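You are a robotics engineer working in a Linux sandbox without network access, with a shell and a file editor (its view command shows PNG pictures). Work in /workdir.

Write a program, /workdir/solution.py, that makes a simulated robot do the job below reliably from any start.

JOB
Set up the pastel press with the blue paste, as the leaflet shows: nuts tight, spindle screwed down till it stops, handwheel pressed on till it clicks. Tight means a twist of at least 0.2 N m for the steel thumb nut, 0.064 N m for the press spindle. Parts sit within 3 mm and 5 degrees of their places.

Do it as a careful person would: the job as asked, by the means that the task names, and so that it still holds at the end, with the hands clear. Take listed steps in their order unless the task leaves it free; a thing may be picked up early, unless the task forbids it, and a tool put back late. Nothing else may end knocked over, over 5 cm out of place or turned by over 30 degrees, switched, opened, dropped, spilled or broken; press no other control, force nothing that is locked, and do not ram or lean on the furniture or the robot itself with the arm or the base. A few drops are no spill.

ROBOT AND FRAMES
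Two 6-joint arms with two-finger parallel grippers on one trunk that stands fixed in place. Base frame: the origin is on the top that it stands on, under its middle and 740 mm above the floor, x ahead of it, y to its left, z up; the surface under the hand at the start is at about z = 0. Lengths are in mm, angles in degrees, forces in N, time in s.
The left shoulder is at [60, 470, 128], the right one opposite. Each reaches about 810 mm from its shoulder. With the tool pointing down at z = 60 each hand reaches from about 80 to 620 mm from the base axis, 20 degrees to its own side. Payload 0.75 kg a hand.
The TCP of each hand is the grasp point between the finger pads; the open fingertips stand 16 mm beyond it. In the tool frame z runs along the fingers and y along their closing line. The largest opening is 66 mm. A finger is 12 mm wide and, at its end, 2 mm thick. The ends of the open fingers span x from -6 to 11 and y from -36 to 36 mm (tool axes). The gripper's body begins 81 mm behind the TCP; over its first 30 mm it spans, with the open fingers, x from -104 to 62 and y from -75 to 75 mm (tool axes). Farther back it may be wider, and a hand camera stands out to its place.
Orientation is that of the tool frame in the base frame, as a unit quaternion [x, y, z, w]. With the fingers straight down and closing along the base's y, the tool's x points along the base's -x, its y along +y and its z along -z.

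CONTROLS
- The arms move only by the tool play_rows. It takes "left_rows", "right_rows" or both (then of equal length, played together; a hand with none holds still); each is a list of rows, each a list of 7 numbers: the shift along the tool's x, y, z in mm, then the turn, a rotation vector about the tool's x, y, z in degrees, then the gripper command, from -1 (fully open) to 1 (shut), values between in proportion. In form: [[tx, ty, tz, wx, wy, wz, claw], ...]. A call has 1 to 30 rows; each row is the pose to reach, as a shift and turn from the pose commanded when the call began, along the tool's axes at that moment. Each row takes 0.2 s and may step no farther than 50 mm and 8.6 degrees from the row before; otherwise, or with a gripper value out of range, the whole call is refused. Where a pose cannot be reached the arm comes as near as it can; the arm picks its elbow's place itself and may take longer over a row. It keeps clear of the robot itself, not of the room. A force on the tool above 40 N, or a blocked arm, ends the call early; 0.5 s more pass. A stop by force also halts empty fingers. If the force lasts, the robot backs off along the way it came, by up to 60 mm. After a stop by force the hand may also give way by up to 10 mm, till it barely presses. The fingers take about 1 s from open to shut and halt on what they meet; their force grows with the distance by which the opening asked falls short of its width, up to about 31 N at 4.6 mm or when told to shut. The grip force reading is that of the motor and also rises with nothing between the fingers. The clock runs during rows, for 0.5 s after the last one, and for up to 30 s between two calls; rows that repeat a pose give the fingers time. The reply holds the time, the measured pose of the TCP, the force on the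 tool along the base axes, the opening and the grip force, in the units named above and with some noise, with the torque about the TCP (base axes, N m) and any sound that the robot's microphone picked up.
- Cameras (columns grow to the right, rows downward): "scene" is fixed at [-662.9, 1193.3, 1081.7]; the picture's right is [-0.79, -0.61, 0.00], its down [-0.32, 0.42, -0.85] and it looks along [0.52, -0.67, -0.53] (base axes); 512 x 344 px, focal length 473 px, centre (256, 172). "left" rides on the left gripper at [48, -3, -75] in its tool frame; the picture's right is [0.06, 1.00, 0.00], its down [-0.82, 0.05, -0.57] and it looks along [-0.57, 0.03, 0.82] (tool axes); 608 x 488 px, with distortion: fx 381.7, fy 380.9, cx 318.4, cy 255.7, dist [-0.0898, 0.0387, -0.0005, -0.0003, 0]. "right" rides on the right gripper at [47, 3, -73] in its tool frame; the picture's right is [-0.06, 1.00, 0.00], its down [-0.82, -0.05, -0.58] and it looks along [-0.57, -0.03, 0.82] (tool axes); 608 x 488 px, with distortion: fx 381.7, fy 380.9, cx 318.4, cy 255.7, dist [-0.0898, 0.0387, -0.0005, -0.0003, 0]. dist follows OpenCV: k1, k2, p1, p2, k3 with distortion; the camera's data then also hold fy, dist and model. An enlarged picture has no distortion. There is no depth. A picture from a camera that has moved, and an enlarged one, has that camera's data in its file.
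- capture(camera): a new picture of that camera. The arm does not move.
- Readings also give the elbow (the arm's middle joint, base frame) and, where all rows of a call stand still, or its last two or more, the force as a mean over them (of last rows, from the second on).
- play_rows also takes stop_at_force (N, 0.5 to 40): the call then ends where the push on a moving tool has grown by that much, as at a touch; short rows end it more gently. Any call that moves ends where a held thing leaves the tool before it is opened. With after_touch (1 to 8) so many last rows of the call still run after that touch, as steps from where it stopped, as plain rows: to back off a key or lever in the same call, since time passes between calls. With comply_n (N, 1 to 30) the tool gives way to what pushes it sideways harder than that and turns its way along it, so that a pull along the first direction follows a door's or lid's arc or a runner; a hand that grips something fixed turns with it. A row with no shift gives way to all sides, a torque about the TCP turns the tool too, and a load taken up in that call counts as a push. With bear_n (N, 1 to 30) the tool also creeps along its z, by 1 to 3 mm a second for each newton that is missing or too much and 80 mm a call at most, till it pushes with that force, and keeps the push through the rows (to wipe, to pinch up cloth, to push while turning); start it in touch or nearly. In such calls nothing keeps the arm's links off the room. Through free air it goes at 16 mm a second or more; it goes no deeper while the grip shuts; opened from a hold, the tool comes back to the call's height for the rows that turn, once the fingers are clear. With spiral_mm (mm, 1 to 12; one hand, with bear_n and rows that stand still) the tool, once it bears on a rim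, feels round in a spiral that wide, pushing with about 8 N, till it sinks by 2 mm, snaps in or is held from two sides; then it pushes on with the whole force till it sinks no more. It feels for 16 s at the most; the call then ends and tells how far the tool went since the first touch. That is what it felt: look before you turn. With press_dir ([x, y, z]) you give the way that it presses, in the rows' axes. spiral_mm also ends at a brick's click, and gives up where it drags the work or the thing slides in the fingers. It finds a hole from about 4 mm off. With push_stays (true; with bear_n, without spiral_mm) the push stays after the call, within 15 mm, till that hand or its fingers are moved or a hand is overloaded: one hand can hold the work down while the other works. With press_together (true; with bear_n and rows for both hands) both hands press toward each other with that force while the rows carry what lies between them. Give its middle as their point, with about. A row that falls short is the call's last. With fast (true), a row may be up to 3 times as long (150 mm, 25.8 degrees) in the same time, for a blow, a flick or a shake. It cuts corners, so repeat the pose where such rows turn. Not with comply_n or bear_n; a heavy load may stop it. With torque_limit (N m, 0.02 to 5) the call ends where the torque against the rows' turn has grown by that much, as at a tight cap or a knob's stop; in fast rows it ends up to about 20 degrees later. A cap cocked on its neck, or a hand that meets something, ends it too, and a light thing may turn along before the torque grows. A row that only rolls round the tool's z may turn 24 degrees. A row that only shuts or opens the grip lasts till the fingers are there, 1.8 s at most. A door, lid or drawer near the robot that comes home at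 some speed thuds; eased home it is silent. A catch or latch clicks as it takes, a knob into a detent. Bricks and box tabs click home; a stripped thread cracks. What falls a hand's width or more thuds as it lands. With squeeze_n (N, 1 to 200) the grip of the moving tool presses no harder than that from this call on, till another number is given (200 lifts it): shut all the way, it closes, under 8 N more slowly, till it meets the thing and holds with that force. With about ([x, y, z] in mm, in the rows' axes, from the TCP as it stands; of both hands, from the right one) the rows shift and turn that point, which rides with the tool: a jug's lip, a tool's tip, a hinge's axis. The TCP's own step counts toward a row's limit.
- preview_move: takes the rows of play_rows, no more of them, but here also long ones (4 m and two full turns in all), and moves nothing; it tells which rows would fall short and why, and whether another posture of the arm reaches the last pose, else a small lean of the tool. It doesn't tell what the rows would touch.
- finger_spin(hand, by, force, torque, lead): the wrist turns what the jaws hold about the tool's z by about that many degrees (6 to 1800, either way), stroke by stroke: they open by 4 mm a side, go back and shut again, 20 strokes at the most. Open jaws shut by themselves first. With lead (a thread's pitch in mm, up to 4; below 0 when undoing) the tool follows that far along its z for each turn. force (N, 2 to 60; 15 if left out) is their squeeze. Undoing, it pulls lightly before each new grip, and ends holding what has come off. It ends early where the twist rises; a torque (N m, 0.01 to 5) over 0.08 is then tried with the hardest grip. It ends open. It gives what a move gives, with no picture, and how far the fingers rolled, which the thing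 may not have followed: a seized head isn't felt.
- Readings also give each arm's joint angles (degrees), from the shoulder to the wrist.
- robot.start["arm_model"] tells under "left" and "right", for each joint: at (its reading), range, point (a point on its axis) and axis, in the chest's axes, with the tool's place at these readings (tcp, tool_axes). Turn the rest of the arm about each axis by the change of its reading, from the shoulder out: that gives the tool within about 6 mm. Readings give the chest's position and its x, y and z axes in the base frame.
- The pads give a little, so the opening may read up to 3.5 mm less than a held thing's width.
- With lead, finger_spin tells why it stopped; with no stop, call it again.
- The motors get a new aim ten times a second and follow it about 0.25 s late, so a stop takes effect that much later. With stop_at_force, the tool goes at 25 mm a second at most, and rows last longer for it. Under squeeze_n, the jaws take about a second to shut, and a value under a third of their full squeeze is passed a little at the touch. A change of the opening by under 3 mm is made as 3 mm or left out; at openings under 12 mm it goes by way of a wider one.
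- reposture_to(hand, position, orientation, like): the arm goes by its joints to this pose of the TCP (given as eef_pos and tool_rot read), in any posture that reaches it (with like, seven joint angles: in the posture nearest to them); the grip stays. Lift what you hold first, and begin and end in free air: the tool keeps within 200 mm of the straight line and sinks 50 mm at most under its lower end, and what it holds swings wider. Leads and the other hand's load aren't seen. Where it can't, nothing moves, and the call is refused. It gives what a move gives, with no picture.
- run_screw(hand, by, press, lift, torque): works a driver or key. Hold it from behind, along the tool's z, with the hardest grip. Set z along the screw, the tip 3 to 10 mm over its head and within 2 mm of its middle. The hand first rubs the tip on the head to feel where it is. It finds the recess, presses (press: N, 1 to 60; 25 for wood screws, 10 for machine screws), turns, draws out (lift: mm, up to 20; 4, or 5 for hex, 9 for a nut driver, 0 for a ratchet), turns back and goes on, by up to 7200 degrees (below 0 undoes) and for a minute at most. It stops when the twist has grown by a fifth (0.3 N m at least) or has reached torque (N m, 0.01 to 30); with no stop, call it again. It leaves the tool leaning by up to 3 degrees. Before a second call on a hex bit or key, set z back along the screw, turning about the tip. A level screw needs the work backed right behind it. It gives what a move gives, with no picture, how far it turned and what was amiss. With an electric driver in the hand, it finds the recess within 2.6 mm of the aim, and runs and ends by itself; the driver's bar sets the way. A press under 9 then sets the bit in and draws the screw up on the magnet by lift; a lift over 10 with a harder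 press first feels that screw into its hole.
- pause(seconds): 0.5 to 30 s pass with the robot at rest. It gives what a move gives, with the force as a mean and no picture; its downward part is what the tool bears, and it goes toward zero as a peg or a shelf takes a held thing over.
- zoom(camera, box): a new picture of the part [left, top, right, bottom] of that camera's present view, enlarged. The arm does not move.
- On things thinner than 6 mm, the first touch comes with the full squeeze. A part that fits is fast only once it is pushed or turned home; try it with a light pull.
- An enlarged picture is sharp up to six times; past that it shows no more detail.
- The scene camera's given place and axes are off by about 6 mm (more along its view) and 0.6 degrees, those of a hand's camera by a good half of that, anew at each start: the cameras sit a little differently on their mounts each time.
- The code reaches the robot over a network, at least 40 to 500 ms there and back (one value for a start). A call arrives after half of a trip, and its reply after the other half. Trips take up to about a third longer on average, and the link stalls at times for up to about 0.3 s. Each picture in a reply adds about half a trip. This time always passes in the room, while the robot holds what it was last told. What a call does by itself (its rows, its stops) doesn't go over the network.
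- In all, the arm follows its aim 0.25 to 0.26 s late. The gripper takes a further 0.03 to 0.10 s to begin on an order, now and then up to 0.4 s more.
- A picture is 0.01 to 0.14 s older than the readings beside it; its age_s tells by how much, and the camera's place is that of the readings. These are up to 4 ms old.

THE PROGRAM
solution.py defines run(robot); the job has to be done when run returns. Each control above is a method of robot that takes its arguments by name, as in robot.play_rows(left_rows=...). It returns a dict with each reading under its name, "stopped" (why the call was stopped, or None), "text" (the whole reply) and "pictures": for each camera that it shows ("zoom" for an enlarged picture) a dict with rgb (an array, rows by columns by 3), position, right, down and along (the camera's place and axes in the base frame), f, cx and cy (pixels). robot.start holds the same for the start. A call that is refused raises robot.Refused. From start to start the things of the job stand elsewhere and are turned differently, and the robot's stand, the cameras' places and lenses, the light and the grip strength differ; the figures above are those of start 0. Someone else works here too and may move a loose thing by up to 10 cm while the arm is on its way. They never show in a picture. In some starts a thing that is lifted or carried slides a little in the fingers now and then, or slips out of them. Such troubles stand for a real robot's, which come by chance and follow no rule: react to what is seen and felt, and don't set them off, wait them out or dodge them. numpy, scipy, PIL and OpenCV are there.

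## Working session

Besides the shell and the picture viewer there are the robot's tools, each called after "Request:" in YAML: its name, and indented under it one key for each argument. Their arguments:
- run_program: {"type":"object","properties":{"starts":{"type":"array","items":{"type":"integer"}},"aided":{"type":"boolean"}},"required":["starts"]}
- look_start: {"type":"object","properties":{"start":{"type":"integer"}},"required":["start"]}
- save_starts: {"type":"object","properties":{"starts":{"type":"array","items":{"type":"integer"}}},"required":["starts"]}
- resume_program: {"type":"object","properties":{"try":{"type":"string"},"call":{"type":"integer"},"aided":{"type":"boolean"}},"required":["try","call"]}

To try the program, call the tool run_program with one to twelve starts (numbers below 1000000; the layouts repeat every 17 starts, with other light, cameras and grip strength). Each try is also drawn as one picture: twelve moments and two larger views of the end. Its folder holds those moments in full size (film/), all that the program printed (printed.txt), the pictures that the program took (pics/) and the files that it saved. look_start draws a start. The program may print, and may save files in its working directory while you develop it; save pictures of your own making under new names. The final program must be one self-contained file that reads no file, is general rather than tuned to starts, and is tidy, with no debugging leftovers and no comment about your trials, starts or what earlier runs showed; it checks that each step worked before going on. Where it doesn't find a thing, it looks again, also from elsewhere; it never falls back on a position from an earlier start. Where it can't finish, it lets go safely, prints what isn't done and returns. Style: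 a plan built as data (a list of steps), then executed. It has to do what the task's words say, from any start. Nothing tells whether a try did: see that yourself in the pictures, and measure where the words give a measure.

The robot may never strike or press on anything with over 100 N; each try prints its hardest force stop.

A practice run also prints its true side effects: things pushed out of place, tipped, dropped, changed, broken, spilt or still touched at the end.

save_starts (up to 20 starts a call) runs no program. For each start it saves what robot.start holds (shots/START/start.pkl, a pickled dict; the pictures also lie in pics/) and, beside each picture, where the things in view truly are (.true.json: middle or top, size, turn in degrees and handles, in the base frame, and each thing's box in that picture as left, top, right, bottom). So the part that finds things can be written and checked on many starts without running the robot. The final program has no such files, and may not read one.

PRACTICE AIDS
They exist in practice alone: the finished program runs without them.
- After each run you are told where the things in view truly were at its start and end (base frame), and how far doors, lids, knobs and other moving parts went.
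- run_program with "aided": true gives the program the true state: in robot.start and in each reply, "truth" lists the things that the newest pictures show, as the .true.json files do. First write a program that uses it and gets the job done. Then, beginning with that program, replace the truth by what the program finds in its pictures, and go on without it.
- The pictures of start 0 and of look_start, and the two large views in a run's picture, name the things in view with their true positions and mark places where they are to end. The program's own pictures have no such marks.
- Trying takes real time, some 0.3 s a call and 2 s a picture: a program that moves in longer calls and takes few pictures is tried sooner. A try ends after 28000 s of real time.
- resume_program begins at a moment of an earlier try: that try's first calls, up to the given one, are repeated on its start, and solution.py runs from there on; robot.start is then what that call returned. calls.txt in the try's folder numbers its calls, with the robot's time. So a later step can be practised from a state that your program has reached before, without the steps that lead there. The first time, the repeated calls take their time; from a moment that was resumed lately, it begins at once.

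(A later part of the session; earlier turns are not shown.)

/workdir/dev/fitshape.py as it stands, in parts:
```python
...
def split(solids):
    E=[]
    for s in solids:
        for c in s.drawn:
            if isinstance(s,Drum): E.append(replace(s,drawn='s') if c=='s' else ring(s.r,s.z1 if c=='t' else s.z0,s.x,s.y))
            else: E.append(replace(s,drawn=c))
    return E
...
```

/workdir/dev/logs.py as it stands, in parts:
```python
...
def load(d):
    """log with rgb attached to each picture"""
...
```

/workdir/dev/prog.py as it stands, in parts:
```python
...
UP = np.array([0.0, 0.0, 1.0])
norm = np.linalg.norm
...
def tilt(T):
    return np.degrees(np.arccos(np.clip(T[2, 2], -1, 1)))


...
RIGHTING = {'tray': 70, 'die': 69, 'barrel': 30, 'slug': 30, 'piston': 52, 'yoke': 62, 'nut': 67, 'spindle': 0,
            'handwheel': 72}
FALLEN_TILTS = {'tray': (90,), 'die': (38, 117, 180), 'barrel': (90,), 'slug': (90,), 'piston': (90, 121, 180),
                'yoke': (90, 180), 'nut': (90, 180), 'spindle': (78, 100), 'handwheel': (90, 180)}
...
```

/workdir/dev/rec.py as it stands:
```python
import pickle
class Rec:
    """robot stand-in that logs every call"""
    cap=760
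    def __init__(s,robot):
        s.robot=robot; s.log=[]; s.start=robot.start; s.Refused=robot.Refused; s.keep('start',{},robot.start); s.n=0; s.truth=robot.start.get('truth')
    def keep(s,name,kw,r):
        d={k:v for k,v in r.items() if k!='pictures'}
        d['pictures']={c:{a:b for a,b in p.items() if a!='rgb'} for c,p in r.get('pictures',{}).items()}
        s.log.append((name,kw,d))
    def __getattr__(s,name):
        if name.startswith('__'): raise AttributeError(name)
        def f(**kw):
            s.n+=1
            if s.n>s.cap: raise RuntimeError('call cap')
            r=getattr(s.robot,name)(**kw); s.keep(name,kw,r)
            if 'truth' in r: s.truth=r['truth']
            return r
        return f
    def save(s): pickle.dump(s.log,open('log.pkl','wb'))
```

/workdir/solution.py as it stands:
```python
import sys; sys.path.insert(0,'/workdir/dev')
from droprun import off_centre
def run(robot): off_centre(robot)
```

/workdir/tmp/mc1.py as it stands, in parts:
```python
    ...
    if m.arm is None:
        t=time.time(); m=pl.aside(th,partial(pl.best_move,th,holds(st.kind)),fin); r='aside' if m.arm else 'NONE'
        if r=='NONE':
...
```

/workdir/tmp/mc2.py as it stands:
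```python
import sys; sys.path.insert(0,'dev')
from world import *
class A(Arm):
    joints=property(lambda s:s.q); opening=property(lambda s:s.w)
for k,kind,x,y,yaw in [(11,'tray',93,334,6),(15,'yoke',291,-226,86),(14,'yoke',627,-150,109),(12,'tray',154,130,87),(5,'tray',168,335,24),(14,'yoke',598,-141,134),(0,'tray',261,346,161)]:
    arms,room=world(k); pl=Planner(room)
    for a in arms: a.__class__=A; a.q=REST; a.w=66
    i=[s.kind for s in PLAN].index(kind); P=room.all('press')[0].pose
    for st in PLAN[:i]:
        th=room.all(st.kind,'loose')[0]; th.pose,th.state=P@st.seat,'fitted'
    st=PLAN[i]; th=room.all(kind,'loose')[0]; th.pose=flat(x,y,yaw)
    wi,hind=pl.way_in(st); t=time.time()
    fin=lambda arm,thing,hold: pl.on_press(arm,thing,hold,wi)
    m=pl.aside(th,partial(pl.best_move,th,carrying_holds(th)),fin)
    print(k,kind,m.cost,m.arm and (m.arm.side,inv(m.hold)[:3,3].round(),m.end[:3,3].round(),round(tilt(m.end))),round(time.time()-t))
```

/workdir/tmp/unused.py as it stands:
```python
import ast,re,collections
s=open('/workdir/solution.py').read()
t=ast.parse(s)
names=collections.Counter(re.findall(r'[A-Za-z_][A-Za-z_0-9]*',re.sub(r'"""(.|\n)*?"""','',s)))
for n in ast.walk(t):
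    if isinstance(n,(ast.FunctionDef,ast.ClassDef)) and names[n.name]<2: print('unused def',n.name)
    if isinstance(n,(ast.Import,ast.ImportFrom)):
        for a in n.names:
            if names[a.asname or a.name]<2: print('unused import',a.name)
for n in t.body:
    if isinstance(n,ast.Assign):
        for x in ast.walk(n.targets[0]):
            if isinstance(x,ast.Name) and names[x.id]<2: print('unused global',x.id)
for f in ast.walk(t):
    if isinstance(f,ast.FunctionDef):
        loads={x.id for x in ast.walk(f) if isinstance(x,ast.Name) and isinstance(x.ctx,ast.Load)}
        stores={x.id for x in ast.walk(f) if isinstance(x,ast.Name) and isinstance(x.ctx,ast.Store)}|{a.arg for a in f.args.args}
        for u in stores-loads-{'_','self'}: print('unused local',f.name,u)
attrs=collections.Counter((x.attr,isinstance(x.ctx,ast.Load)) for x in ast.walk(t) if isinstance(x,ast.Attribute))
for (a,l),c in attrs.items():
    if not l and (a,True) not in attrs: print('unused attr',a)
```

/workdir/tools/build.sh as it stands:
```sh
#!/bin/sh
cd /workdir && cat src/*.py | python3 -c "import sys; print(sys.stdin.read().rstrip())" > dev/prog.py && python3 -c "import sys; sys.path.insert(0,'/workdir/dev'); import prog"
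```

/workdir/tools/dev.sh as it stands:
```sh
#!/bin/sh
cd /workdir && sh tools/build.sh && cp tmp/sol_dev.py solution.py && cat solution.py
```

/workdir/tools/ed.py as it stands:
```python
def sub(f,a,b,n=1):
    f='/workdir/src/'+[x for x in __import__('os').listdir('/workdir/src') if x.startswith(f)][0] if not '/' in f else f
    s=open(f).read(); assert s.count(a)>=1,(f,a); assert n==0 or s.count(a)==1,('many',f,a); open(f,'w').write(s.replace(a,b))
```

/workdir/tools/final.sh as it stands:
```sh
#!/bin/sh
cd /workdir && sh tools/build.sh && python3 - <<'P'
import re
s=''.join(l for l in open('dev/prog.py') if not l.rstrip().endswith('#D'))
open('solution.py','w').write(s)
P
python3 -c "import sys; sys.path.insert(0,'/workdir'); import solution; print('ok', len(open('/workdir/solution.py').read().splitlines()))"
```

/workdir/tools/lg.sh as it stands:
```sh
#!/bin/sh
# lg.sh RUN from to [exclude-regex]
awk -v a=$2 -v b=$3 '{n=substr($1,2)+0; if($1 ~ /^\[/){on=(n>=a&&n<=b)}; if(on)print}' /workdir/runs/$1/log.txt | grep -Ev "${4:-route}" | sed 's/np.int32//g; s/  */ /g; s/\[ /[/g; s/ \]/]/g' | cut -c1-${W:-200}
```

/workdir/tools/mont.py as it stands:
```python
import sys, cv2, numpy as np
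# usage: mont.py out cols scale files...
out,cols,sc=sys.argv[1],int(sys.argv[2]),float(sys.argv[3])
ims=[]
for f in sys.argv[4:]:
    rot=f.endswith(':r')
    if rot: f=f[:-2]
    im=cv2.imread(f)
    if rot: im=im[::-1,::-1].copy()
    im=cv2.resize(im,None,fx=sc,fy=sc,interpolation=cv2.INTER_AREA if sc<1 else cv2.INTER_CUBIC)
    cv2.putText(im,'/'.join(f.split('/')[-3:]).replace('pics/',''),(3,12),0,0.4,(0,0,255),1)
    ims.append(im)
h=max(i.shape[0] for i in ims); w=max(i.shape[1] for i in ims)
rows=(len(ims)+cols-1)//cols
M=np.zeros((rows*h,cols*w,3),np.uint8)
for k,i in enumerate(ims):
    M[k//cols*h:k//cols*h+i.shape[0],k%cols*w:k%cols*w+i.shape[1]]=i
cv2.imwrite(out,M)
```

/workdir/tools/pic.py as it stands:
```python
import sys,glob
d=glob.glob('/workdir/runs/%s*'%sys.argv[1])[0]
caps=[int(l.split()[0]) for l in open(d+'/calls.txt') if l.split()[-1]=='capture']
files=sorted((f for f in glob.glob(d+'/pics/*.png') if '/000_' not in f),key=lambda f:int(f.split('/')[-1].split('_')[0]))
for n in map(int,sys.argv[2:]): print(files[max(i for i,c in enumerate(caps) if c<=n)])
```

```bash
cd /workdir && W=170 sh tools/lg.sh 044_start7 136 146 "lower|settle|anchored|cut short|way in"; rm -f tmp/a.png; python3 tools/mont.py tmp/a.png 4 0.6 $(python3 tools/pic.py 044_start7 138 140 142) $(ls runs/044_start7/film/*.png | tail -1)
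```

```text
[136] OFF yoke 30 down [98.8 276.31 74.9] [([102.0, 267.0, 75.0], 90)]
[136] route [0, (1)] 1 27.83 [129.06 329.02] [40. 40.]
[138] route [0, (1)] 1 9.91 [329.8 233.93] [40. 40.]
[140] route [0, (1)] 1 14.4 [232.76 235.49] [40. 40.]
[142] route [0, (36), (1)] 3 22.77 [234.37 99.86 89.83] [40. 40.]
[143] ! stopped in row 9 (left hand): the force on the tool passed its limit at 55 N (the readings are from after the stop); the commanded pose is now the measured one []
[143] TROUBLE the left arm was stopped on its way
[145] route [0, (1)] 1 14.56 [204.36 329.02] [40. 40.]
[146] FINISHED 286.5
```

View /workdir/tmp/a.png

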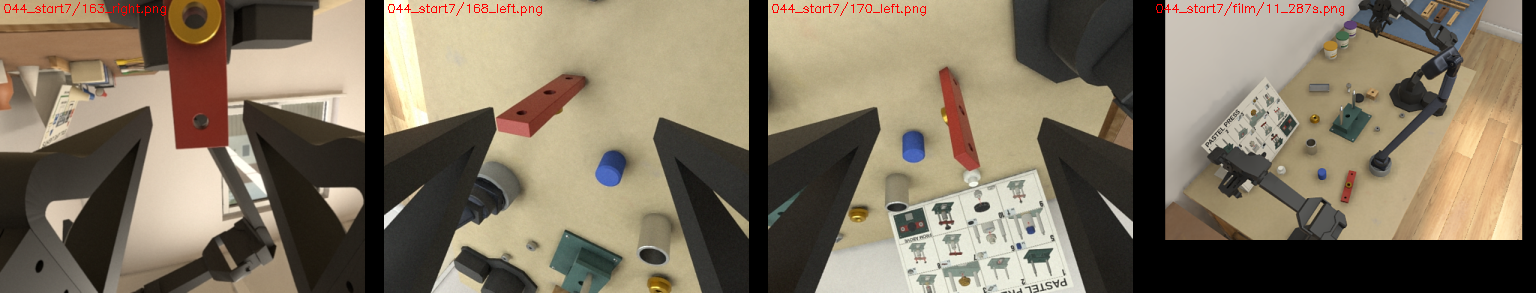

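```bash
cd /workdir && python3 - <<'P'
import sys; sys.path.insert(0,'/workdir/tools')
from ed import sub
sub('70', '''        """The easiest way to leave a thing on a free spot: upright, so that it rights itself, or on its side."""
        axis, on_side = np.cross(UP, hold[2, :3]), min(FALLEN_TILTS[thing.kind], key=lambda angle: abs(angle - 85))
        angles = np.unique([*np.linspace(0, RIGHTING[thing.kind], 5), on_side] if norm(axis) > 0.3 else [0])
''', '''        """The easiest way to leave a thing on a spot: upright or, if fallen, on its side or about to right itself."""
        axis, angles = np.cross(UP, hold[2, :3]), np.zeros(1)
        if tilt(thing.pose) > 20 and norm(axis) > 0.3:
            on_side = min(FALLEN_TILTS[thing.kind], key=lambda angle: abs(angle - 85)) if thing.is_round else 0
            angles = np.unique([*np.linspace(0, RIGHTING[thing.kind], 5), on_side])
''')
P
sh tools/build.sh; (python3 tmp/t9.py 0 1 2 3 4 5 6 7 8 > tmp/t9a.txt 2>&1 &); python3 tmp/t9.py 9 10 11 12 13 14 15 16 > tmp/t9b.txt 2>&1; sleep 15; cat tmp/t9a.txt tmp/t9b.txt | grep -o "^[0-9]* \|[a-z]*:--[^]]*]\|/--" | tr '\n' ' '; echo; python3 tmp/mc2.py;  sed -i 's/partial(pl.best_move,th,holds(st.kind)),fin/partial(pl.best_move,th,carrying_holds(th)),fin/' tmp/mc1.py;
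```

```text
0  1  2  3  4  5  6  7  8  9  10  11  12  13  14  15  16  
11 tray inf None 43
15 yoke 127.4385877214658 ('right', array([-32.,   0.,  21.]), array([415.,   0.,   0.]), 0) 7
14 yoke inf None 44
12 tray 121.4089999171419 ('left', array([34.,  0., 19.]), array([235., 225.,   0.]), 0) 6
5 tray 173.00911509662254 ('left', array([-34.,   0.,  22.]), array([100., 225.,   0.]), 0) 7
14 yoke inf None 43
0 tray 119.36971141744617 ('left', array([34.,  0., 19.]), array([280., 225.,   0.]), 0) 6
```

```bash
cd /workdir && sh tools/final.sh && python3 tmp/unused.py; awk 'length>120{print FNR": "length}' solution.py; cp solution.py tmp/solution_v4.py && rm -rf tmp/src_v4 && cp -r src tmp/src_v4
```

```text
ok 2119
unused def run
unused def __post_init__
unused local edges step
unused local edges eye
```

Request:
run_program:
  starts: [112,113,114,115,116,117,118,119,120,121,122,123]

```text
start 112: the program ran to its end; ended at 1106 s after 568 calls; force stops 0; side effects: none; picture: runs/045_start112/film.png
truly, at the start (base frame, mm): catch tray middle [90.0, 292.0, 8.0], turned 175.0 degrees; brass die middle [278.0, 231.0, 16.0], turned -3.0 degrees; steel barrel middle [290.0, 61.0, 35.0], turned -2.0 degrees; blue paste slug middle [349.0, -10.0, 23.0], turned 78.0 degrees; white piston middle [279.0, 132.0, 16.0], turned -120.0 degrees; red yoke middle [433.0, -304.0, 11.0], turned 31.0 degrees; steel thumb nut middle [104.0, -326.0, 8.0], turned -23.0 degrees; steel thumb nut middle [96.0, -252.0, 8.0], turned -68.0 degrees; press spindle middle [367.0, -74.0, 37.0], turned -100.0 degrees; black handwheel middle [371.0, -169.0, 9.0], turned 91.0 degrees; press leaflet middle [531.0, 222.0, 133.0], turned -94.0 degrees
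truly, at the end (base frame, mm): catch tray middle [235.0, -99.0, 16.0], turned 91.0 degrees; brass die middle [261.0, -100.0, 54.0], turned 117.0 degrees; steel barrel middle [261.0, -100.0, 93.0], turned -133.0 degrees; blue paste slug middle [263.0, -100.0, 93.0], turned 77.0 degrees; white piston middle [262.0, -100.0, 132.0], turned 169.0 degrees; red yoke middle [260.0, -101.0, 167.0], turned 89.0 degrees; steel thumb nut middle [260.0, -42.0, 177.0], turned -177.0 degrees; steel thumb nut middle [260.0, -158.0, 177.0], turned -127.0 degrees; press spindle middle [260.0, -101.0, 186.0], turned -88.0 degrees; black handwheel middle [260.0, -101.0, 219.0], turned 115.0 degrees; press leaflet middle [531.0, 222.0, 133.0], turned -94.0 degrees; yellow paste tub middle [600.0, -480.0, 40.0], turned -81.0 degrees; green paste tub middle [588.0, -595.0, 40.0], turned -95.0 degrees
Done: slide the catch tray under the bridge.
Done: set the die in the bridge.
Done: set the barrel on the die.
Done: put the blue paste in the barrel.
Done: set the piston on the paste.
Done: set the yoke on the posts.
Done: tighten the right thumb nut.
Done: tighten the left thumb nut.
Done: screw the spindle down till it stops.
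Done: press the handwheel on till it clicks.

start 113: the program ran to its end; ended at 1278 s after 576 calls; force stops 0; side effects: none; picture: runs/045_start113/film.png
truly, at the start (base frame, mm): catch tray middle [143.0, 285.0, 8.0], turned -104.0 degrees; brass die middle [485.0, 110.0, 16.0], turned 21.0 degrees; steel barrel middle [484.0, -24.0, 35.0], turned -55.0 degrees; blue paste slug middle [382.0, 214.0, 23.0], turned 153.0 degrees; white piston middle [269.0, 198.0, 16.0], turned 119.0 degrees; red yoke middle [308.0, -377.0, 11.0], turned 35.0 degrees; steel thumb nut middle [207.0, -256.0, 8.0], turned 15.0 degrees; steel thumb nut middle [249.0, -110.0, 8.0], turned 171.0 degrees; press spindle middle [170.0, -35.0, 37.0], turned 47.0 degrees; black handwheel middle [387.0, -126.0, 9.0], turned -123.0 degrees; press leaflet middle [580.0, 380.0, 133.0], turned -83.0 degrees
truly, at the end (base frame, mm): catch tray middle [285.0, 51.0, 16.0], turned -90.0 degrees; brass die middle [311.0, 50.0, 54.0], turned 130.0 degrees; steel barrel middle [311.0, 49.0, 93.0], turned -164.0 degrees; white piston middle [311.0, 50.0, 132.0], turned 95.0 degrees; red yoke middle [310.0, 49.0, 167.0], turned -90.0 degrees; steel thumb nut middle [310.0, -8.0, 177.0], turned -20.0 degrees; steel thumb nut middle [310.0, 108.0, 177.0], turned 112.0 degrees; black handwheel middle [310.0, 49.0, 219.0], turned 153.0 degrees; press leaflet middle [580.0, 380.0, 133.0], turned -83.0 degrees
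Done: slide the catch tray under the bridge.
Done: set the die in the bridge.
Done: set the barrel on the die.
Done: put the blue paste in the barrel.
Done: set the piston on the paste.
Done: set the yoke on the posts.
Done: tighten the right thumb nut.
Done: tighten the left thumb nut.
Done: screw the spindle down till it stops.
Done: press the handwheel on till it clicks.

start 114: the program ran to its end; ended at 1440 s after 611 calls; force stops 0; side effects: none; picture: runs/045_start114/film.png
truly, at the start (base frame, mm): catch tray middle [228.0, 124.0, 8.0], turned -6.0 degrees; brass die middle [397.0, 206.0, 16.0], turned -100.0 degrees; steel barrel middle [93.0, 129.0, 35.0], turned -90.0 degrees; blue paste slug middle [455.0, 323.0, 23.0], turned 11.0 degrees; white piston middle [514.0, 112.0, 16.0], turned -40.0 degrees; red yoke middle [499.0, -57.0, 11.0], turned 107.0 degrees; steel thumb nut middle [408.0, -146.0, 8.0], turned -14.0 degrees; steel thumb nut middle [175.0, -294.0, 8.0], turned -26.0 degrees; press spindle middle [229.0, -111.0, 37.0], turned 104.0 degrees; black handwheel middle [426.0, -287.0, 9.0], turned -116.0 degrees; press leaflet middle [634.0, 391.0, 133.0], turned -91.0 degrees
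truly, at the end (base frame, mm): steel barrel middle [359.0, 1.0, 93.0], turned 91.0 degrees; white piston middle [359.0, 1.0, 132.0], turned -76.0 degrees; red yoke middle [360.0, -1.0, 167.0], turned 89.0 degrees; steel thumb nut middle [360.0, -58.0, 177.0], turned -44.0 degrees; press spindle middle [360.0, -1.0, 186.0], turned 102.0 degrees; black handwheel middle [360.0, -1.0, 219.0], turned -79.0 degrees; press leaflet middle [634.0, 391.0, 133.0], turned -91.0 degrees
Done: slide the catch tray under the bridge.
Done: set the die in the bridge.
Done: set the barrel on the die.
Done: put the blue paste in the barrel.
Done: set the piston on the paste.
Done: set the yoke on the posts.
Done: tighten the right thumb nut.
Done: tighten the left thumb nut.
Done: screw the spindle down till it stops.
Done: press the handwheel on till it clicks.

start 115: the program ran to its end; ended at 1325 s after 586 calls; force stops 0; side effects: none; picture: runs/045_start115/film.png
truly, at the start (base frame, mm): catch tray middle [87.0, 173.0, 8.0], turned -36.0 degrees; brass die middle [312.0, 362.0, 16.0], turned 77.0 degrees; steel barrel middle [428.0, 262.0, 35.0], turned -155.0 degrees; blue paste slug middle [300.0, 116.0, 23.0], turned 65.0 degrees; white piston middle [194.0, 220.0, 16.0], turned 4.0 degrees; red yoke middle [28.0, -296.0, 11.0], turned -43.0 degrees; steel thumb nut middle [329.0, -181.0, 8.0], turned 18.0 degrees; press spindle middle [216.0, -185.0, 37.0], turned 47.0 degrees; black handwheel middle [390.0, -326.0, 9.0], turned 174.0 degrees; press leaflet middle [578.0, 279.0, 133.0], turned -91.0 degrees
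truly, at the end (base frame, mm): catch tray middle [285.0, -51.0, 16.0], turned 90.0 degrees; steel barrel middle [309.0, -50.0, 93.0], turned 2.0 degrees; red yoke middle [310.0, -51.0, 167.0], turned -90.0 degrees; steel thumb nut middle [310.0, -108.0, 177.0], turned -138.0 degrees; steel thumb nut middle [310.0, 8.0, 177.0], turned 12.0 degrees; black handwheel middle [310.0, -51.0, 219.0], turned -149.0 degrees; press leaflet middle [578.0, 279.0, 133.0], turned -91.0 degrees
Done: slide the catch tray under the bridge.
Done: set the die in the bridge.
Done: set the barrel on the die.
Done: put the blue paste in the barrel.
Done: set the piston on the paste.
Done: set the yoke on the posts.
Done: tighten the right thumb nut.
Done: tighten the left thumb nut.
Done: screw the spindle down till it stops.
Done: press the handwheel on till it clicks.

start 116: the program ran to its end; ended at 1176 s after 561 calls; force stops 0; side effects: none; picture: runs/045_start116/film.png
truly, at the start (base frame, mm): catch tray middle [293.0, 88.0, 8.0], turned 80.0 degrees; brass die middle [183.0, 30.0, 16.0], turned 151.0 degrees; steel barrel middle [402.0, 318.0, 35.0], turned -8.0 degrees; blue paste slug middle [421.0, 167.0, 23.0], turned -92.0 degrees; white piston middle [288.0, 233.0, 16.0], turned -126.0 degrees; red yoke middle [546.0, -136.0, 11.0], turned 115.0 degrees; steel thumb nut middle [587.0, -328.0, 8.0], turned 39.0 degrees; steel thumb nut middle [444.0, -284.0, 8.0], turned 178.0 degrees; press spindle middle [184.0, -102.0, 37.0], turned -157.0 degrees; black handwheel middle [433.0, -421.0, 9.0], turned -143.0 degrees; press leaflet middle [596.0, 322.0, 133.0], turned -89.0 degrees
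truly, at the end (base frame, mm): catch tray middle [335.0, -99.0, 16.0], turned 90.0 degrees; brass die middle [360.0, -101.0, 54.0], turned 126.0 degrees; steel barrel middle [359.0, -100.0, 93.0], turned 64.0 degrees; white piston middle [359.0, -100.0, 132.0], turned 173.0 degrees; red yoke middle [360.0, -101.0, 167.0], turned -90.0 degrees; steel thumb nut middle [360.0, -158.0, 177.0], turned 45.0 degrees; steel thumb nut middle [360.0, -42.0, 177.0], turned -163.0 degrees; press spindle middle [360.0, -101.0, 186.0], turned -170.0 degrees; black handwheel middle [360.0, -101.0, 219.0], turned -104.0 degrees; press leaflet middle [596.0, 322.0, 133.0], turned -89.0 degrees
Done: slide the catch tray under the bridge.
Done: set the die in the bridge.
Done: set the barrel on the die.
Done: put the blue paste in the barrel.
Done: set the piston on the paste.
Done: set the yoke on the posts.
Done: tighten the right thumb nut.
Done: tighten the left thumb nut.
Done: screw the spindle down till it stops.
Done: press the handwheel on till it clicks.

start 117: the program ran to its end; ended at 1373 s after 617 calls; force stops 0; side effects: none; picture: runs/045_start117/film.png
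truly, at the start (base frame, mm): catch tray middle [231.0, 272.0, 8.0], turned -133.0 degrees; brass die middle [37.0, 135.0, 16.0], turned -142.0 degrees; steel barrel middle [384.0, -100.0, 35.0], turned -129.0 degrees; blue paste slug middle [248.0, 372.0, 23.0], turned 174.0 degrees; white piston middle [277.0, 167.0, 16.0], turned 177.0 degrees; red yoke middle [290.0, -278.0, 11.0], turned 74.0 degrees; steel thumb nut middle [147.0, 118.0, 8.0], turned 71.0 degrees; steel thumb nut middle [105.0, -346.0, 8.0], turned 80.0 degrees; press spindle middle [488.0, -285.0, 37.0], turned 105.0 degrees; black handwheel middle [389.0, -233.0, 9.0], turned -45.0 degrees; press leaflet middle [513.0, 405.0, 133.0], turned -85.0 degrees
truly, at the end (base frame, mm): catch tray middle [235.0, -1.0, 16.0], turned 90.0 degrees; brass die middle [259.0, 0.0, 54.0], turned -166.0 degrees; steel barrel middle [260.0, -1.0, 93.0], turned -117.0 degrees; white piston middle [260.0, -1.0, 132.0], turned 104.0 degrees; red yoke middle [260.0, -1.0, 167.0], turned 90.0 degrees; steel thumb nut middle [260.0, -58.0, 177.0], turned -11.0 degrees; steel thumb nut middle [260.0, 58.0, 177.0], turned -64.0 degrees; press spindle middle [260.0, -1.0, 186.0], turned -13.0 degrees; black handwheel middle [260.0, -1.0, 219.0], turned -23.0 degrees; press leaflet middle [513.0, 405.0, 133.0], turned -85.0 degrees; green paste tub middle [588.0, -495.0, 40.0], turned -95.0 degrees; yellow paste tub middle [600.0, -380.0, 40.0], turned -81.0 degrees; purple paste tub middle [600.0, -610.0, 40.0], turned -109.0 degrees
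While trying to slide the catch tray under the bridge: the tray has left the fingers.
Done: slide the catch tray under the bridge.
Done: set the die in the bridge.
Done: set the barrel on the die.
Done: put the blue paste in the barrel.
Done: set the piston on the paste.
Done: set the yoke on the posts.
Done: tighten the right thumb nut.
Done: tighten the left thumb nut.
Done: screw the spindle down till it stops.
Done: press the handwheel on till it clicks.

start 118: the program ran to its end; ended at 1412 s after 609 calls; force stops 0; side effects: none; picture: runs/045_start118/film.png
truly, at the start (base frame, mm): catch tray middle [110.0, 149.0, 8.0], turned 108.0 degrees; brass die middle [196.0, 389.0, 16.0], turned 56.0 degrees; steel barrel middle [481.0, -12.0, 35.0], turned -40.0 degrees; blue paste slug middle [286.0, 271.0, 23.0], turned -12.0 degrees; white piston middle [390.0, 334.0, 16.0], turned 162.0 degrees; red yoke middle [110.0, -117.0, 11.0], turned -1.0 degrees; steel thumb nut middle [310.0, -193.0, 8.0], turned -117.0 degrees; steel thumb nut middle [479.0, -179.0, 8.0], turned -75.0 degrees; press spindle middle [496.0, -132.0, 37.0], turned 174.0 degrees; black handwheel middle [93.0, -335.0, 9.0], turned -125.0 degrees; press leaflet middle [529.0, 359.0, 133.0], turned -90.0 degrees
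truly, at the end (base frame, mm): catch tray middle [285.0, -51.0, 16.0], turned 90.0 degrees; steel barrel middle [310.0, -51.0, 93.0], turned -111.0 degrees; red yoke middle [310.0, -51.0, 167.0], turned 90.0 degrees; steel thumb nut middle [310.0, 8.0, 177.0], turned 123.0 degrees; steel thumb nut middle [310.0, -108.0, 177.0], turned -106.0 degrees; press spindle middle [310.0, -51.0, 186.0], turned 174.0 degrees; black handwheel middle [310.0, -51.0, 219.0], turned 92.0 degrees; press leaflet middle [529.0, 359.0, 133.0], turned -90.0 degrees
While trying to slide the catch tray under the bridge: the tray is not where it was.
Done: slide the catch tray under the bridge.
Done: set the die in the bridge.
Done: set the barrel on the die.
While trying to put the blue paste in the barrel: the slug has left the fingers.
Done: put the blue paste in the barrel.
Done: set the piston on the paste.
Done: set the yoke on the posts.
Done: tighten the right thumb nut.
Done: tighten the left thumb nut.
Done: screw the spindle down till it stops.
Done: press the handwheel on till it clicks.

start 119: the program ran to its end; ended at 1375 s after 633 calls; force stops 0; side effects: none; picture: runs/045_start119/film.png
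truly, at the start (base frame, mm): catch tray middle [188.0, 314.0, 8.0], turned 79.0 degrees; brass die middle [184.0, 103.0, 16.0], turned -112.0 degrees; steel barrel middle [279.0, 412.0, 35.0], turned 102.0 degrees; blue paste slug middle [280.0, 66.0, 23.0], turned 157.0 degrees; white piston middle [340.0, -91.0, 16.0], turned 156.0 degrees; red yoke middle [230.0, -422.0, 11.0], turned -2.0 degrees; steel thumb nut middle [258.0, -247.0, 8.0], turned -92.0 degrees; steel thumb nut middle [454.0, -313.0, 8.0], turned 108.0 degrees; press spindle middle [30.0, -256.0, 37.0], turned 87.0 degrees; black handwheel middle [273.0, -543.0, 9.0], turned -156.0 degrees; press leaflet middle [509.0, 95.0, 133.0], turned -96.0 degrees
truly, at the end (base frame, mm): catch tray middle [235.0, -99.0, 16.0], turned -90.0 degrees; brass die middle [261.0, -101.0, 54.0], turned -164.0 degrees; steel barrel middle [260.0, -100.0, 93.0], turned 153.0 degrees; white piston middle [261.0, -100.0, 132.0], turned 48.0 degrees; red yoke middle [261.0, -100.0, 167.0], turned -90.0 degrees; steel thumb nut middle [260.0, -42.0, 177.0], turned -60.0 degrees; steel thumb nut middle [260.0, -158.0, 177.0], turned -161.0 degrees; press spindle middle [261.0, -100.0, 186.0], turned -23.0 degrees; black handwheel middle [261.0, -100.0, 219.0], turned -132.0 degrees; yellow paste tub middle [600.0, -480.0, 40.0], turned -81.0 degrees; green paste tub middle [588.0, -595.0, 40.0], turned -95.0 degrees
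While trying to slide the catch tray under the bridge: the tray is not where it was.
Done: slide the catch tray under the bridge.
Done: set the die in the bridge.
While trying to set the barrel on the die: the barrel has left the fingers.
Done: set the barrel on the die.
Done: put the blue paste in the barrel.
Done: set the piston on the paste.
While trying to set the yoke on the posts: the yoke has swung in the fingers.
Done: set the yoke on the posts.
While trying to tighten the right thumb nut: the nut has left the fingers.
Done: tighten the right thumb nut.
Done: tighten the left thumb nut.
Done: screw the spindle down till it stops.
Done: press the handwheel on till it clicks.

start 120: the program ran to its end; ended at 1780 s after 693 calls; force stops 0; side effects: none; picture: runs/045_start120/film.png
truly, at the start (base frame, mm): catch tray middle [370.0, 274.0, 8.0], turned -6.0 degrees; brass die middle [349.0, 76.0, 16.0], turned 42.0 degrees; steel barrel middle [223.0, 390.0, 35.0], turned 155.0 degrees; blue paste slug middle [261.0, 197.0, 23.0], turned 21.0 degrees; white piston middle [125.0, 202.0, 16.0], turned -70.0 degrees; red yoke middle [166.0, -222.0, 11.0], turned 14.0 degrees; steel thumb nut middle [373.0, -314.0, 8.0], turned 42.0 degrees; steel thumb nut middle [207.0, -383.0, 8.0], turned -99.0 degrees; press spindle middle [414.0, -99.0, 37.0], turned -129.0 degrees; black handwheel middle [415.0, -184.0, 9.0], turned -95.0 degrees; press leaflet middle [611.0, 231.0, 133.0], turned -92.0 degrees; green paste tub middle [638.0, -545.0, 40.0], turned -95.0 degrees
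truly, at the end (base frame, mm): catch tray middle [285.0, -51.0, 16.0], turned 91.0 degrees; steel barrel middle [310.0, -50.0, 93.0], turned -90.0 degrees; white piston middle [309.0, -51.0, 132.0], turned 158.0 degrees; red yoke middle [310.0, -51.0, 167.0], turned 90.0 degrees; steel thumb nut middle [310.0, 8.0, 177.0], turned 176.0 degrees; steel thumb nut middle [310.0, -108.0, 177.0], turned -107.0 degrees; press spindle middle [310.0, -51.0, 186.0], turned -3.0 degrees; black handwheel middle [310.0, -51.0, 219.0], turned 5.0 degrees
Done: slide the catch tray under the bridge.
Done: set the die in the bridge.
Done: set the barrel on the die.
Done: put the blue paste in the barrel.
Done: set the piston on the paste.
Done: set the yoke on the posts.
While trying to tighten the right thumb nut: the nut has left the fingers.
Done: tighten the right thumb nut.
While trying to tighten the left thumb nut: the nut has swung in the fingers.
Done: tighten the left thumb nut.
While trying to screw the spindle down till it stops: the spindle has left the fingers.
Done: screw the spindle down till it stops.
Done: press the handwheel on till it clicks.

start 121: the program ran to its end; ended at 1270 s after 594 calls; force stops 0; side effects: none; picture: runs/045_start121/film.png
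truly, at the start (base frame, mm): catch tray middle [359.0, 322.0, 8.0], turned -30.0 degrees; brass die middle [466.0, 108.0, 16.0], turned -26.0 degrees; steel barrel middle [227.0, 0.0, 35.0], turned -22.0 degrees; blue paste slug middle [452.0, -136.0, 23.0], turned -88.0 degrees; white piston middle [361.0, 123.0, 16.0], turned 162.0 degrees; red yoke middle [246.0, -367.0, 11.0], turned 146.0 degrees; steel thumb nut middle [276.0, -233.0, 8.0], turned -107.0 degrees; steel thumb nut middle [482.0, -278.0, 8.0], turned -170.0 degrees; press spindle middle [329.0, -241.0, 37.0], turned 157.0 degrees; black handwheel middle [62.0, -180.0, 9.0], turned 124.0 degrees; press leaflet middle [627.0, 181.0, 133.0], turned -86.0 degrees
truly, at the end (base frame, mm): catch tray middle [335.0, -99.0, 16.0], turned 90.0 degrees; brass die middle [360.0, -101.0, 54.0], turned -51.0 degrees; steel barrel middle [360.0, -100.0, 93.0], turned -34.0 degrees; blue paste slug middle [358.0, -101.0, 93.0], turned -63.0 degrees; white piston middle [360.0, -101.0, 132.0], turned 102.0 degrees; red yoke middle [359.0, -101.0, 167.0], turned -90.0 degrees; steel thumb nut middle [360.0, -42.0, 177.0], turned -105.0 degrees; steel thumb nut middle [360.0, -158.0, 177.0], turned 180.0 degrees; press spindle middle [359.0, -101.0, 186.0], turned -81.0 degrees; black handwheel middle [359.0, -101.0, 219.0], turned 77.0 degrees
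Done: slide the catch tray under the bridge.
Done: set the die in the bridge.
Done: set the barrel on the die.
Done: put the blue paste in the barrel.
Done: set the piston on the paste.
Done: set the yoke on the posts.
Done: tighten the right thumb nut.
Done: tighten the left thumb nut.
Done: screw the spindle down till it stops.
Done: press the handwheel on till it clicks.

start 122: the program ran to its end; ended at 1462 s after 567 calls; force stops 0; side effects: none; picture: runs/045_start122/film.png
truly, at the start (base frame, mm): catch tray middle [137.0, 252.0, 8.0], turned -53.0 degrees; brass die middle [189.0, 129.0, 16.0], turned 46.0 degrees; steel barrel middle [287.0, 160.0, 35.0], turned -122.0 degrees; blue paste slug middle [409.0, 13.0, 23.0], turned 131.0 degrees; white piston middle [403.0, 175.0, 16.0], turned 123.0 degrees; red yoke middle [547.0, -236.0, 11.0], turned 61.0 degrees; steel thumb nut middle [422.0, -103.0, 8.0], turned 39.0 degrees; steel thumb nut middle [351.0, -339.0, 8.0], turned 120.0 degrees; press spindle middle [240.0, -235.0, 37.0], turned 68.0 degrees; black handwheel middle [171.0, -293.0, 9.0], turned 6.0 degrees; press leaflet middle [604.0, 204.0, 133.0], turned -93.0 degrees
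truly, at the end (base frame, mm): catch tray middle [285.0, -51.0, 16.0], turned 90.0 degrees; brass die middle [310.0, -49.0, 54.0], turned 46.0 degrees; steel barrel middle [309.0, -49.0, 93.0], turned 34.0 degrees; white piston middle [308.0, -49.0, 132.0], turned 75.0 degrees; red yoke middle [311.0, -51.0, 167.0], turned 90.0 degrees; steel thumb nut middle [310.0, -108.0, 177.0], turned 5.0 degrees; steel thumb nut middle [310.0, 8.0, 177.0], turned 136.0 degrees; black handwheel middle [311.0, -51.0, 219.0], turned 42.0 degrees
Done: slide the catch tray under the bridge.
Done: set the die in the bridge.
Done: set the barrel on the die.
Done: put the blue paste in the barrel.
Done: set the piston on the paste.
Done: set the yoke on the posts.
Done: tighten the right thumb nut.
Done: tighten the left thumb nut.
Done: screw the spindle down till it stops.
Done: press the handwheel on till it clicks.

start 123: the program ran to its end; ended at 1413 s after 647 calls; force stops 0; side effects: none; picture: runs/045_start123/film.png
truly, at the start (base frame, mm): catch tray middle [240.0, 166.0, 8.0], turned -18.0 degrees; brass die middle [236.0, 337.0, 16.0], turned -177.0 degrees; steel barrel middle [141.0, 143.0, 35.0], turned -33.0 degrees; blue paste slug middle [379.0, 173.0, 23.0], turned 139.0 degrees; white piston middle [399.0, 51.0, 16.0], turned -165.0 degrees; red yoke middle [8.0, -234.0, 11.0], turned 54.0 degrees; steel thumb nut middle [407.0, -87.0, 8.0], turned -55.0 degrees; steel thumb nut middle [310.0, -424.0, 8.0], turned -100.0 degrees; press spindle middle [261.0, -235.0, 37.0], turned 139.0 degrees; black handwheel middle [159.0, -125.0, 9.0], turned 85.0 degrees; press leaflet middle [589.0, 295.0, 133.0], turned -94.0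 degrees
truly, at the end (base frame, mm): catch tray middle [285.0, -51.0, 16.0], turned 90.0 degrees; steel barrel middle [309.0, -51.0, 93.0], turned 136.0 degrees; white piston middle [308.0, -51.0, 132.0], turned -117.0 degrees; red yoke middle [310.0, -51.0, 167.0], turned 90.0 degrees; steel thumb nut middle [310.0, 8.0, 177.0], turned -128.0 degrees; steel thumb nut middle [310.0, -108.0, 177.0], turned 4.0 degrees; press spindle middle [310.0, -51.0, 186.0], turned 103.0 degrees; black handwheel middle [310.0, -51.0, 219.0], turned 97.0 degrees; press leaflet middle [589.0, 295.0, 133.0], turned -94.0 degrees
Done: slide the catch tray under the bridge.
Done: set the die in the bridge.
Done: set the barrel on the die.
While trying to put the blue paste in the barrel: the slug has left the fingers.
Done: put the blue paste in the barrel.
Done: set the piston on the paste.
Done: set the yoke on the posts.
While trying to tighten the right thumb nut: the nut has left the fingers.
While trying to tighten the right thumb nut: the nut has left the fingers.
Done: tighten the right thumb nut.
Done: tighten the left thumb nut.
Done: screw the spindle down till it stops.
Done: press the handwheel on till it clicks.
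```

```bash
cd /workdir && cat > tools/endcheck.py <<'P'
"""per try: the picture with the most blue seen inside the barrel over the press, and the last picture"""
import sys,glob,json,cv2,numpy as np
PRESS=[(260,-100),(310,-50),(360,-100),(310,-50),(310,-50),(310,0),(360,100),(260,-150),(260,50),(310,-50),(260,-100),(310,50),(360,0),(310,-50),(360,-100),(260,0),(310,-50)]
tiles=[]
for d in sorted(glob.glob(f'/workdir/runs/{sys.argv[1]}_start*')):
    s=int(d.split('start')[-1]); P=np.array([*PRESS[s%17],120.])
    files=sorted((f for f in glob.glob(d+'/pics/*.png') if '/000_' not in f),key=lambda f:int(f.split('/')[-1].split('_')[0]))
    def crop(f,P,mm):
        c=json.load(open(f[:-4]+'.json')); v=P-c['position']; z=v@c['along']
        if z<60: return None
        u=np.array([v@c['right'],v@c['down']])/z*c['f']+(c['cx'],c['cy']); r=int(mm/z*c['f'])
        if not(0<u[0]<608 and 0<u[1]<488) or z>330: return None
        return cv2.resize(cv2.getRectSubPix(cv2.imread(f),(2*r,2*r),tuple(map(float,u))),(190,190),interpolation=cv2.INTER_AREA)
    a=np.zeros((190,190,3),np.uint8)
    for f in files[36:]:
        c=crop(f,P,45)
        if c is not None:
            m=c[55:135,55:135].astype(int)
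            if ((m[...,0]>1.5*m[...,2]+8)&(m[...,0]>1.35*m[...,1])).mean()>0.08: a=c
    b=crop(files[-1],P+(0,0,55),95); t=np.hstack([a,b if b is not None else a*0]); cv2.putText(t,str(s),(4,16),0,.6,(0,0,255),2); tiles.append(t)
while len(tiles)%4: tiles.append(tiles[0]*0)
cv2.imwrite('/workdir/tmp/a.png',np.vstack([np.hstack(tiles[i:i+4]) for i in range(0,len(tiles),4)]))
P
rm -f tmp/a.png tmp/b.png; python3 tools/endcheck.py 045; python3 tools/mont.py tmp/b.png 4 0.6 $(ls runs/045_start114/pics/*.png | sed -n '41p;46p') $(ls runs/045_start114/pics/*.png | tail -7 | head -1) $(ls runs/045_start114/film/*.png | tail -1)
```

```text
(no output)
```

View /workdir/tmp/a.png

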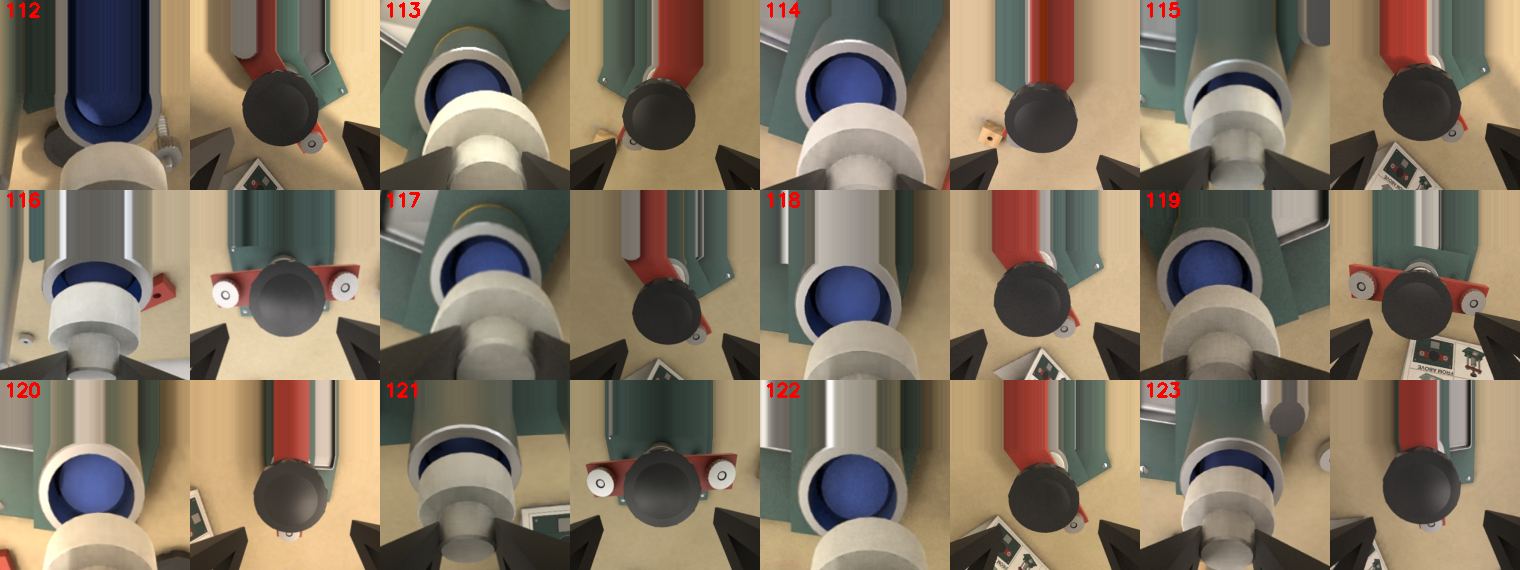

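View /workdir/tmp/b.png

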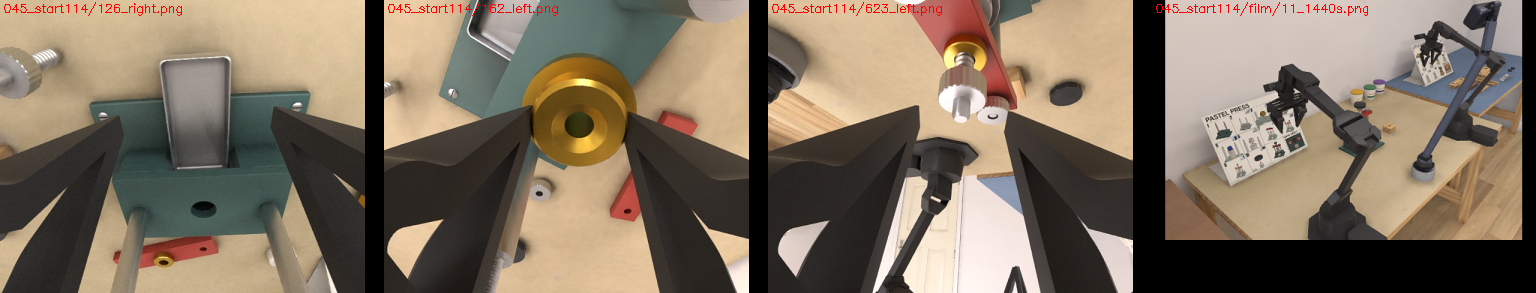

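```bash
cd /workdir && rm -f tmp/b.png; python3 tools/mont.py tmp/b.png 6 0.42 $(ls runs/045_start114/pics/*.png | tail -19 | head -6); sh tools/dev.sh; sed -i 's/cap=760/cap=1100/' dev/rec.py
```

```text
import sys; sys.path.insert(0,'/workdir/dev')
from devrun import full
def run(robot): full(robot)
```

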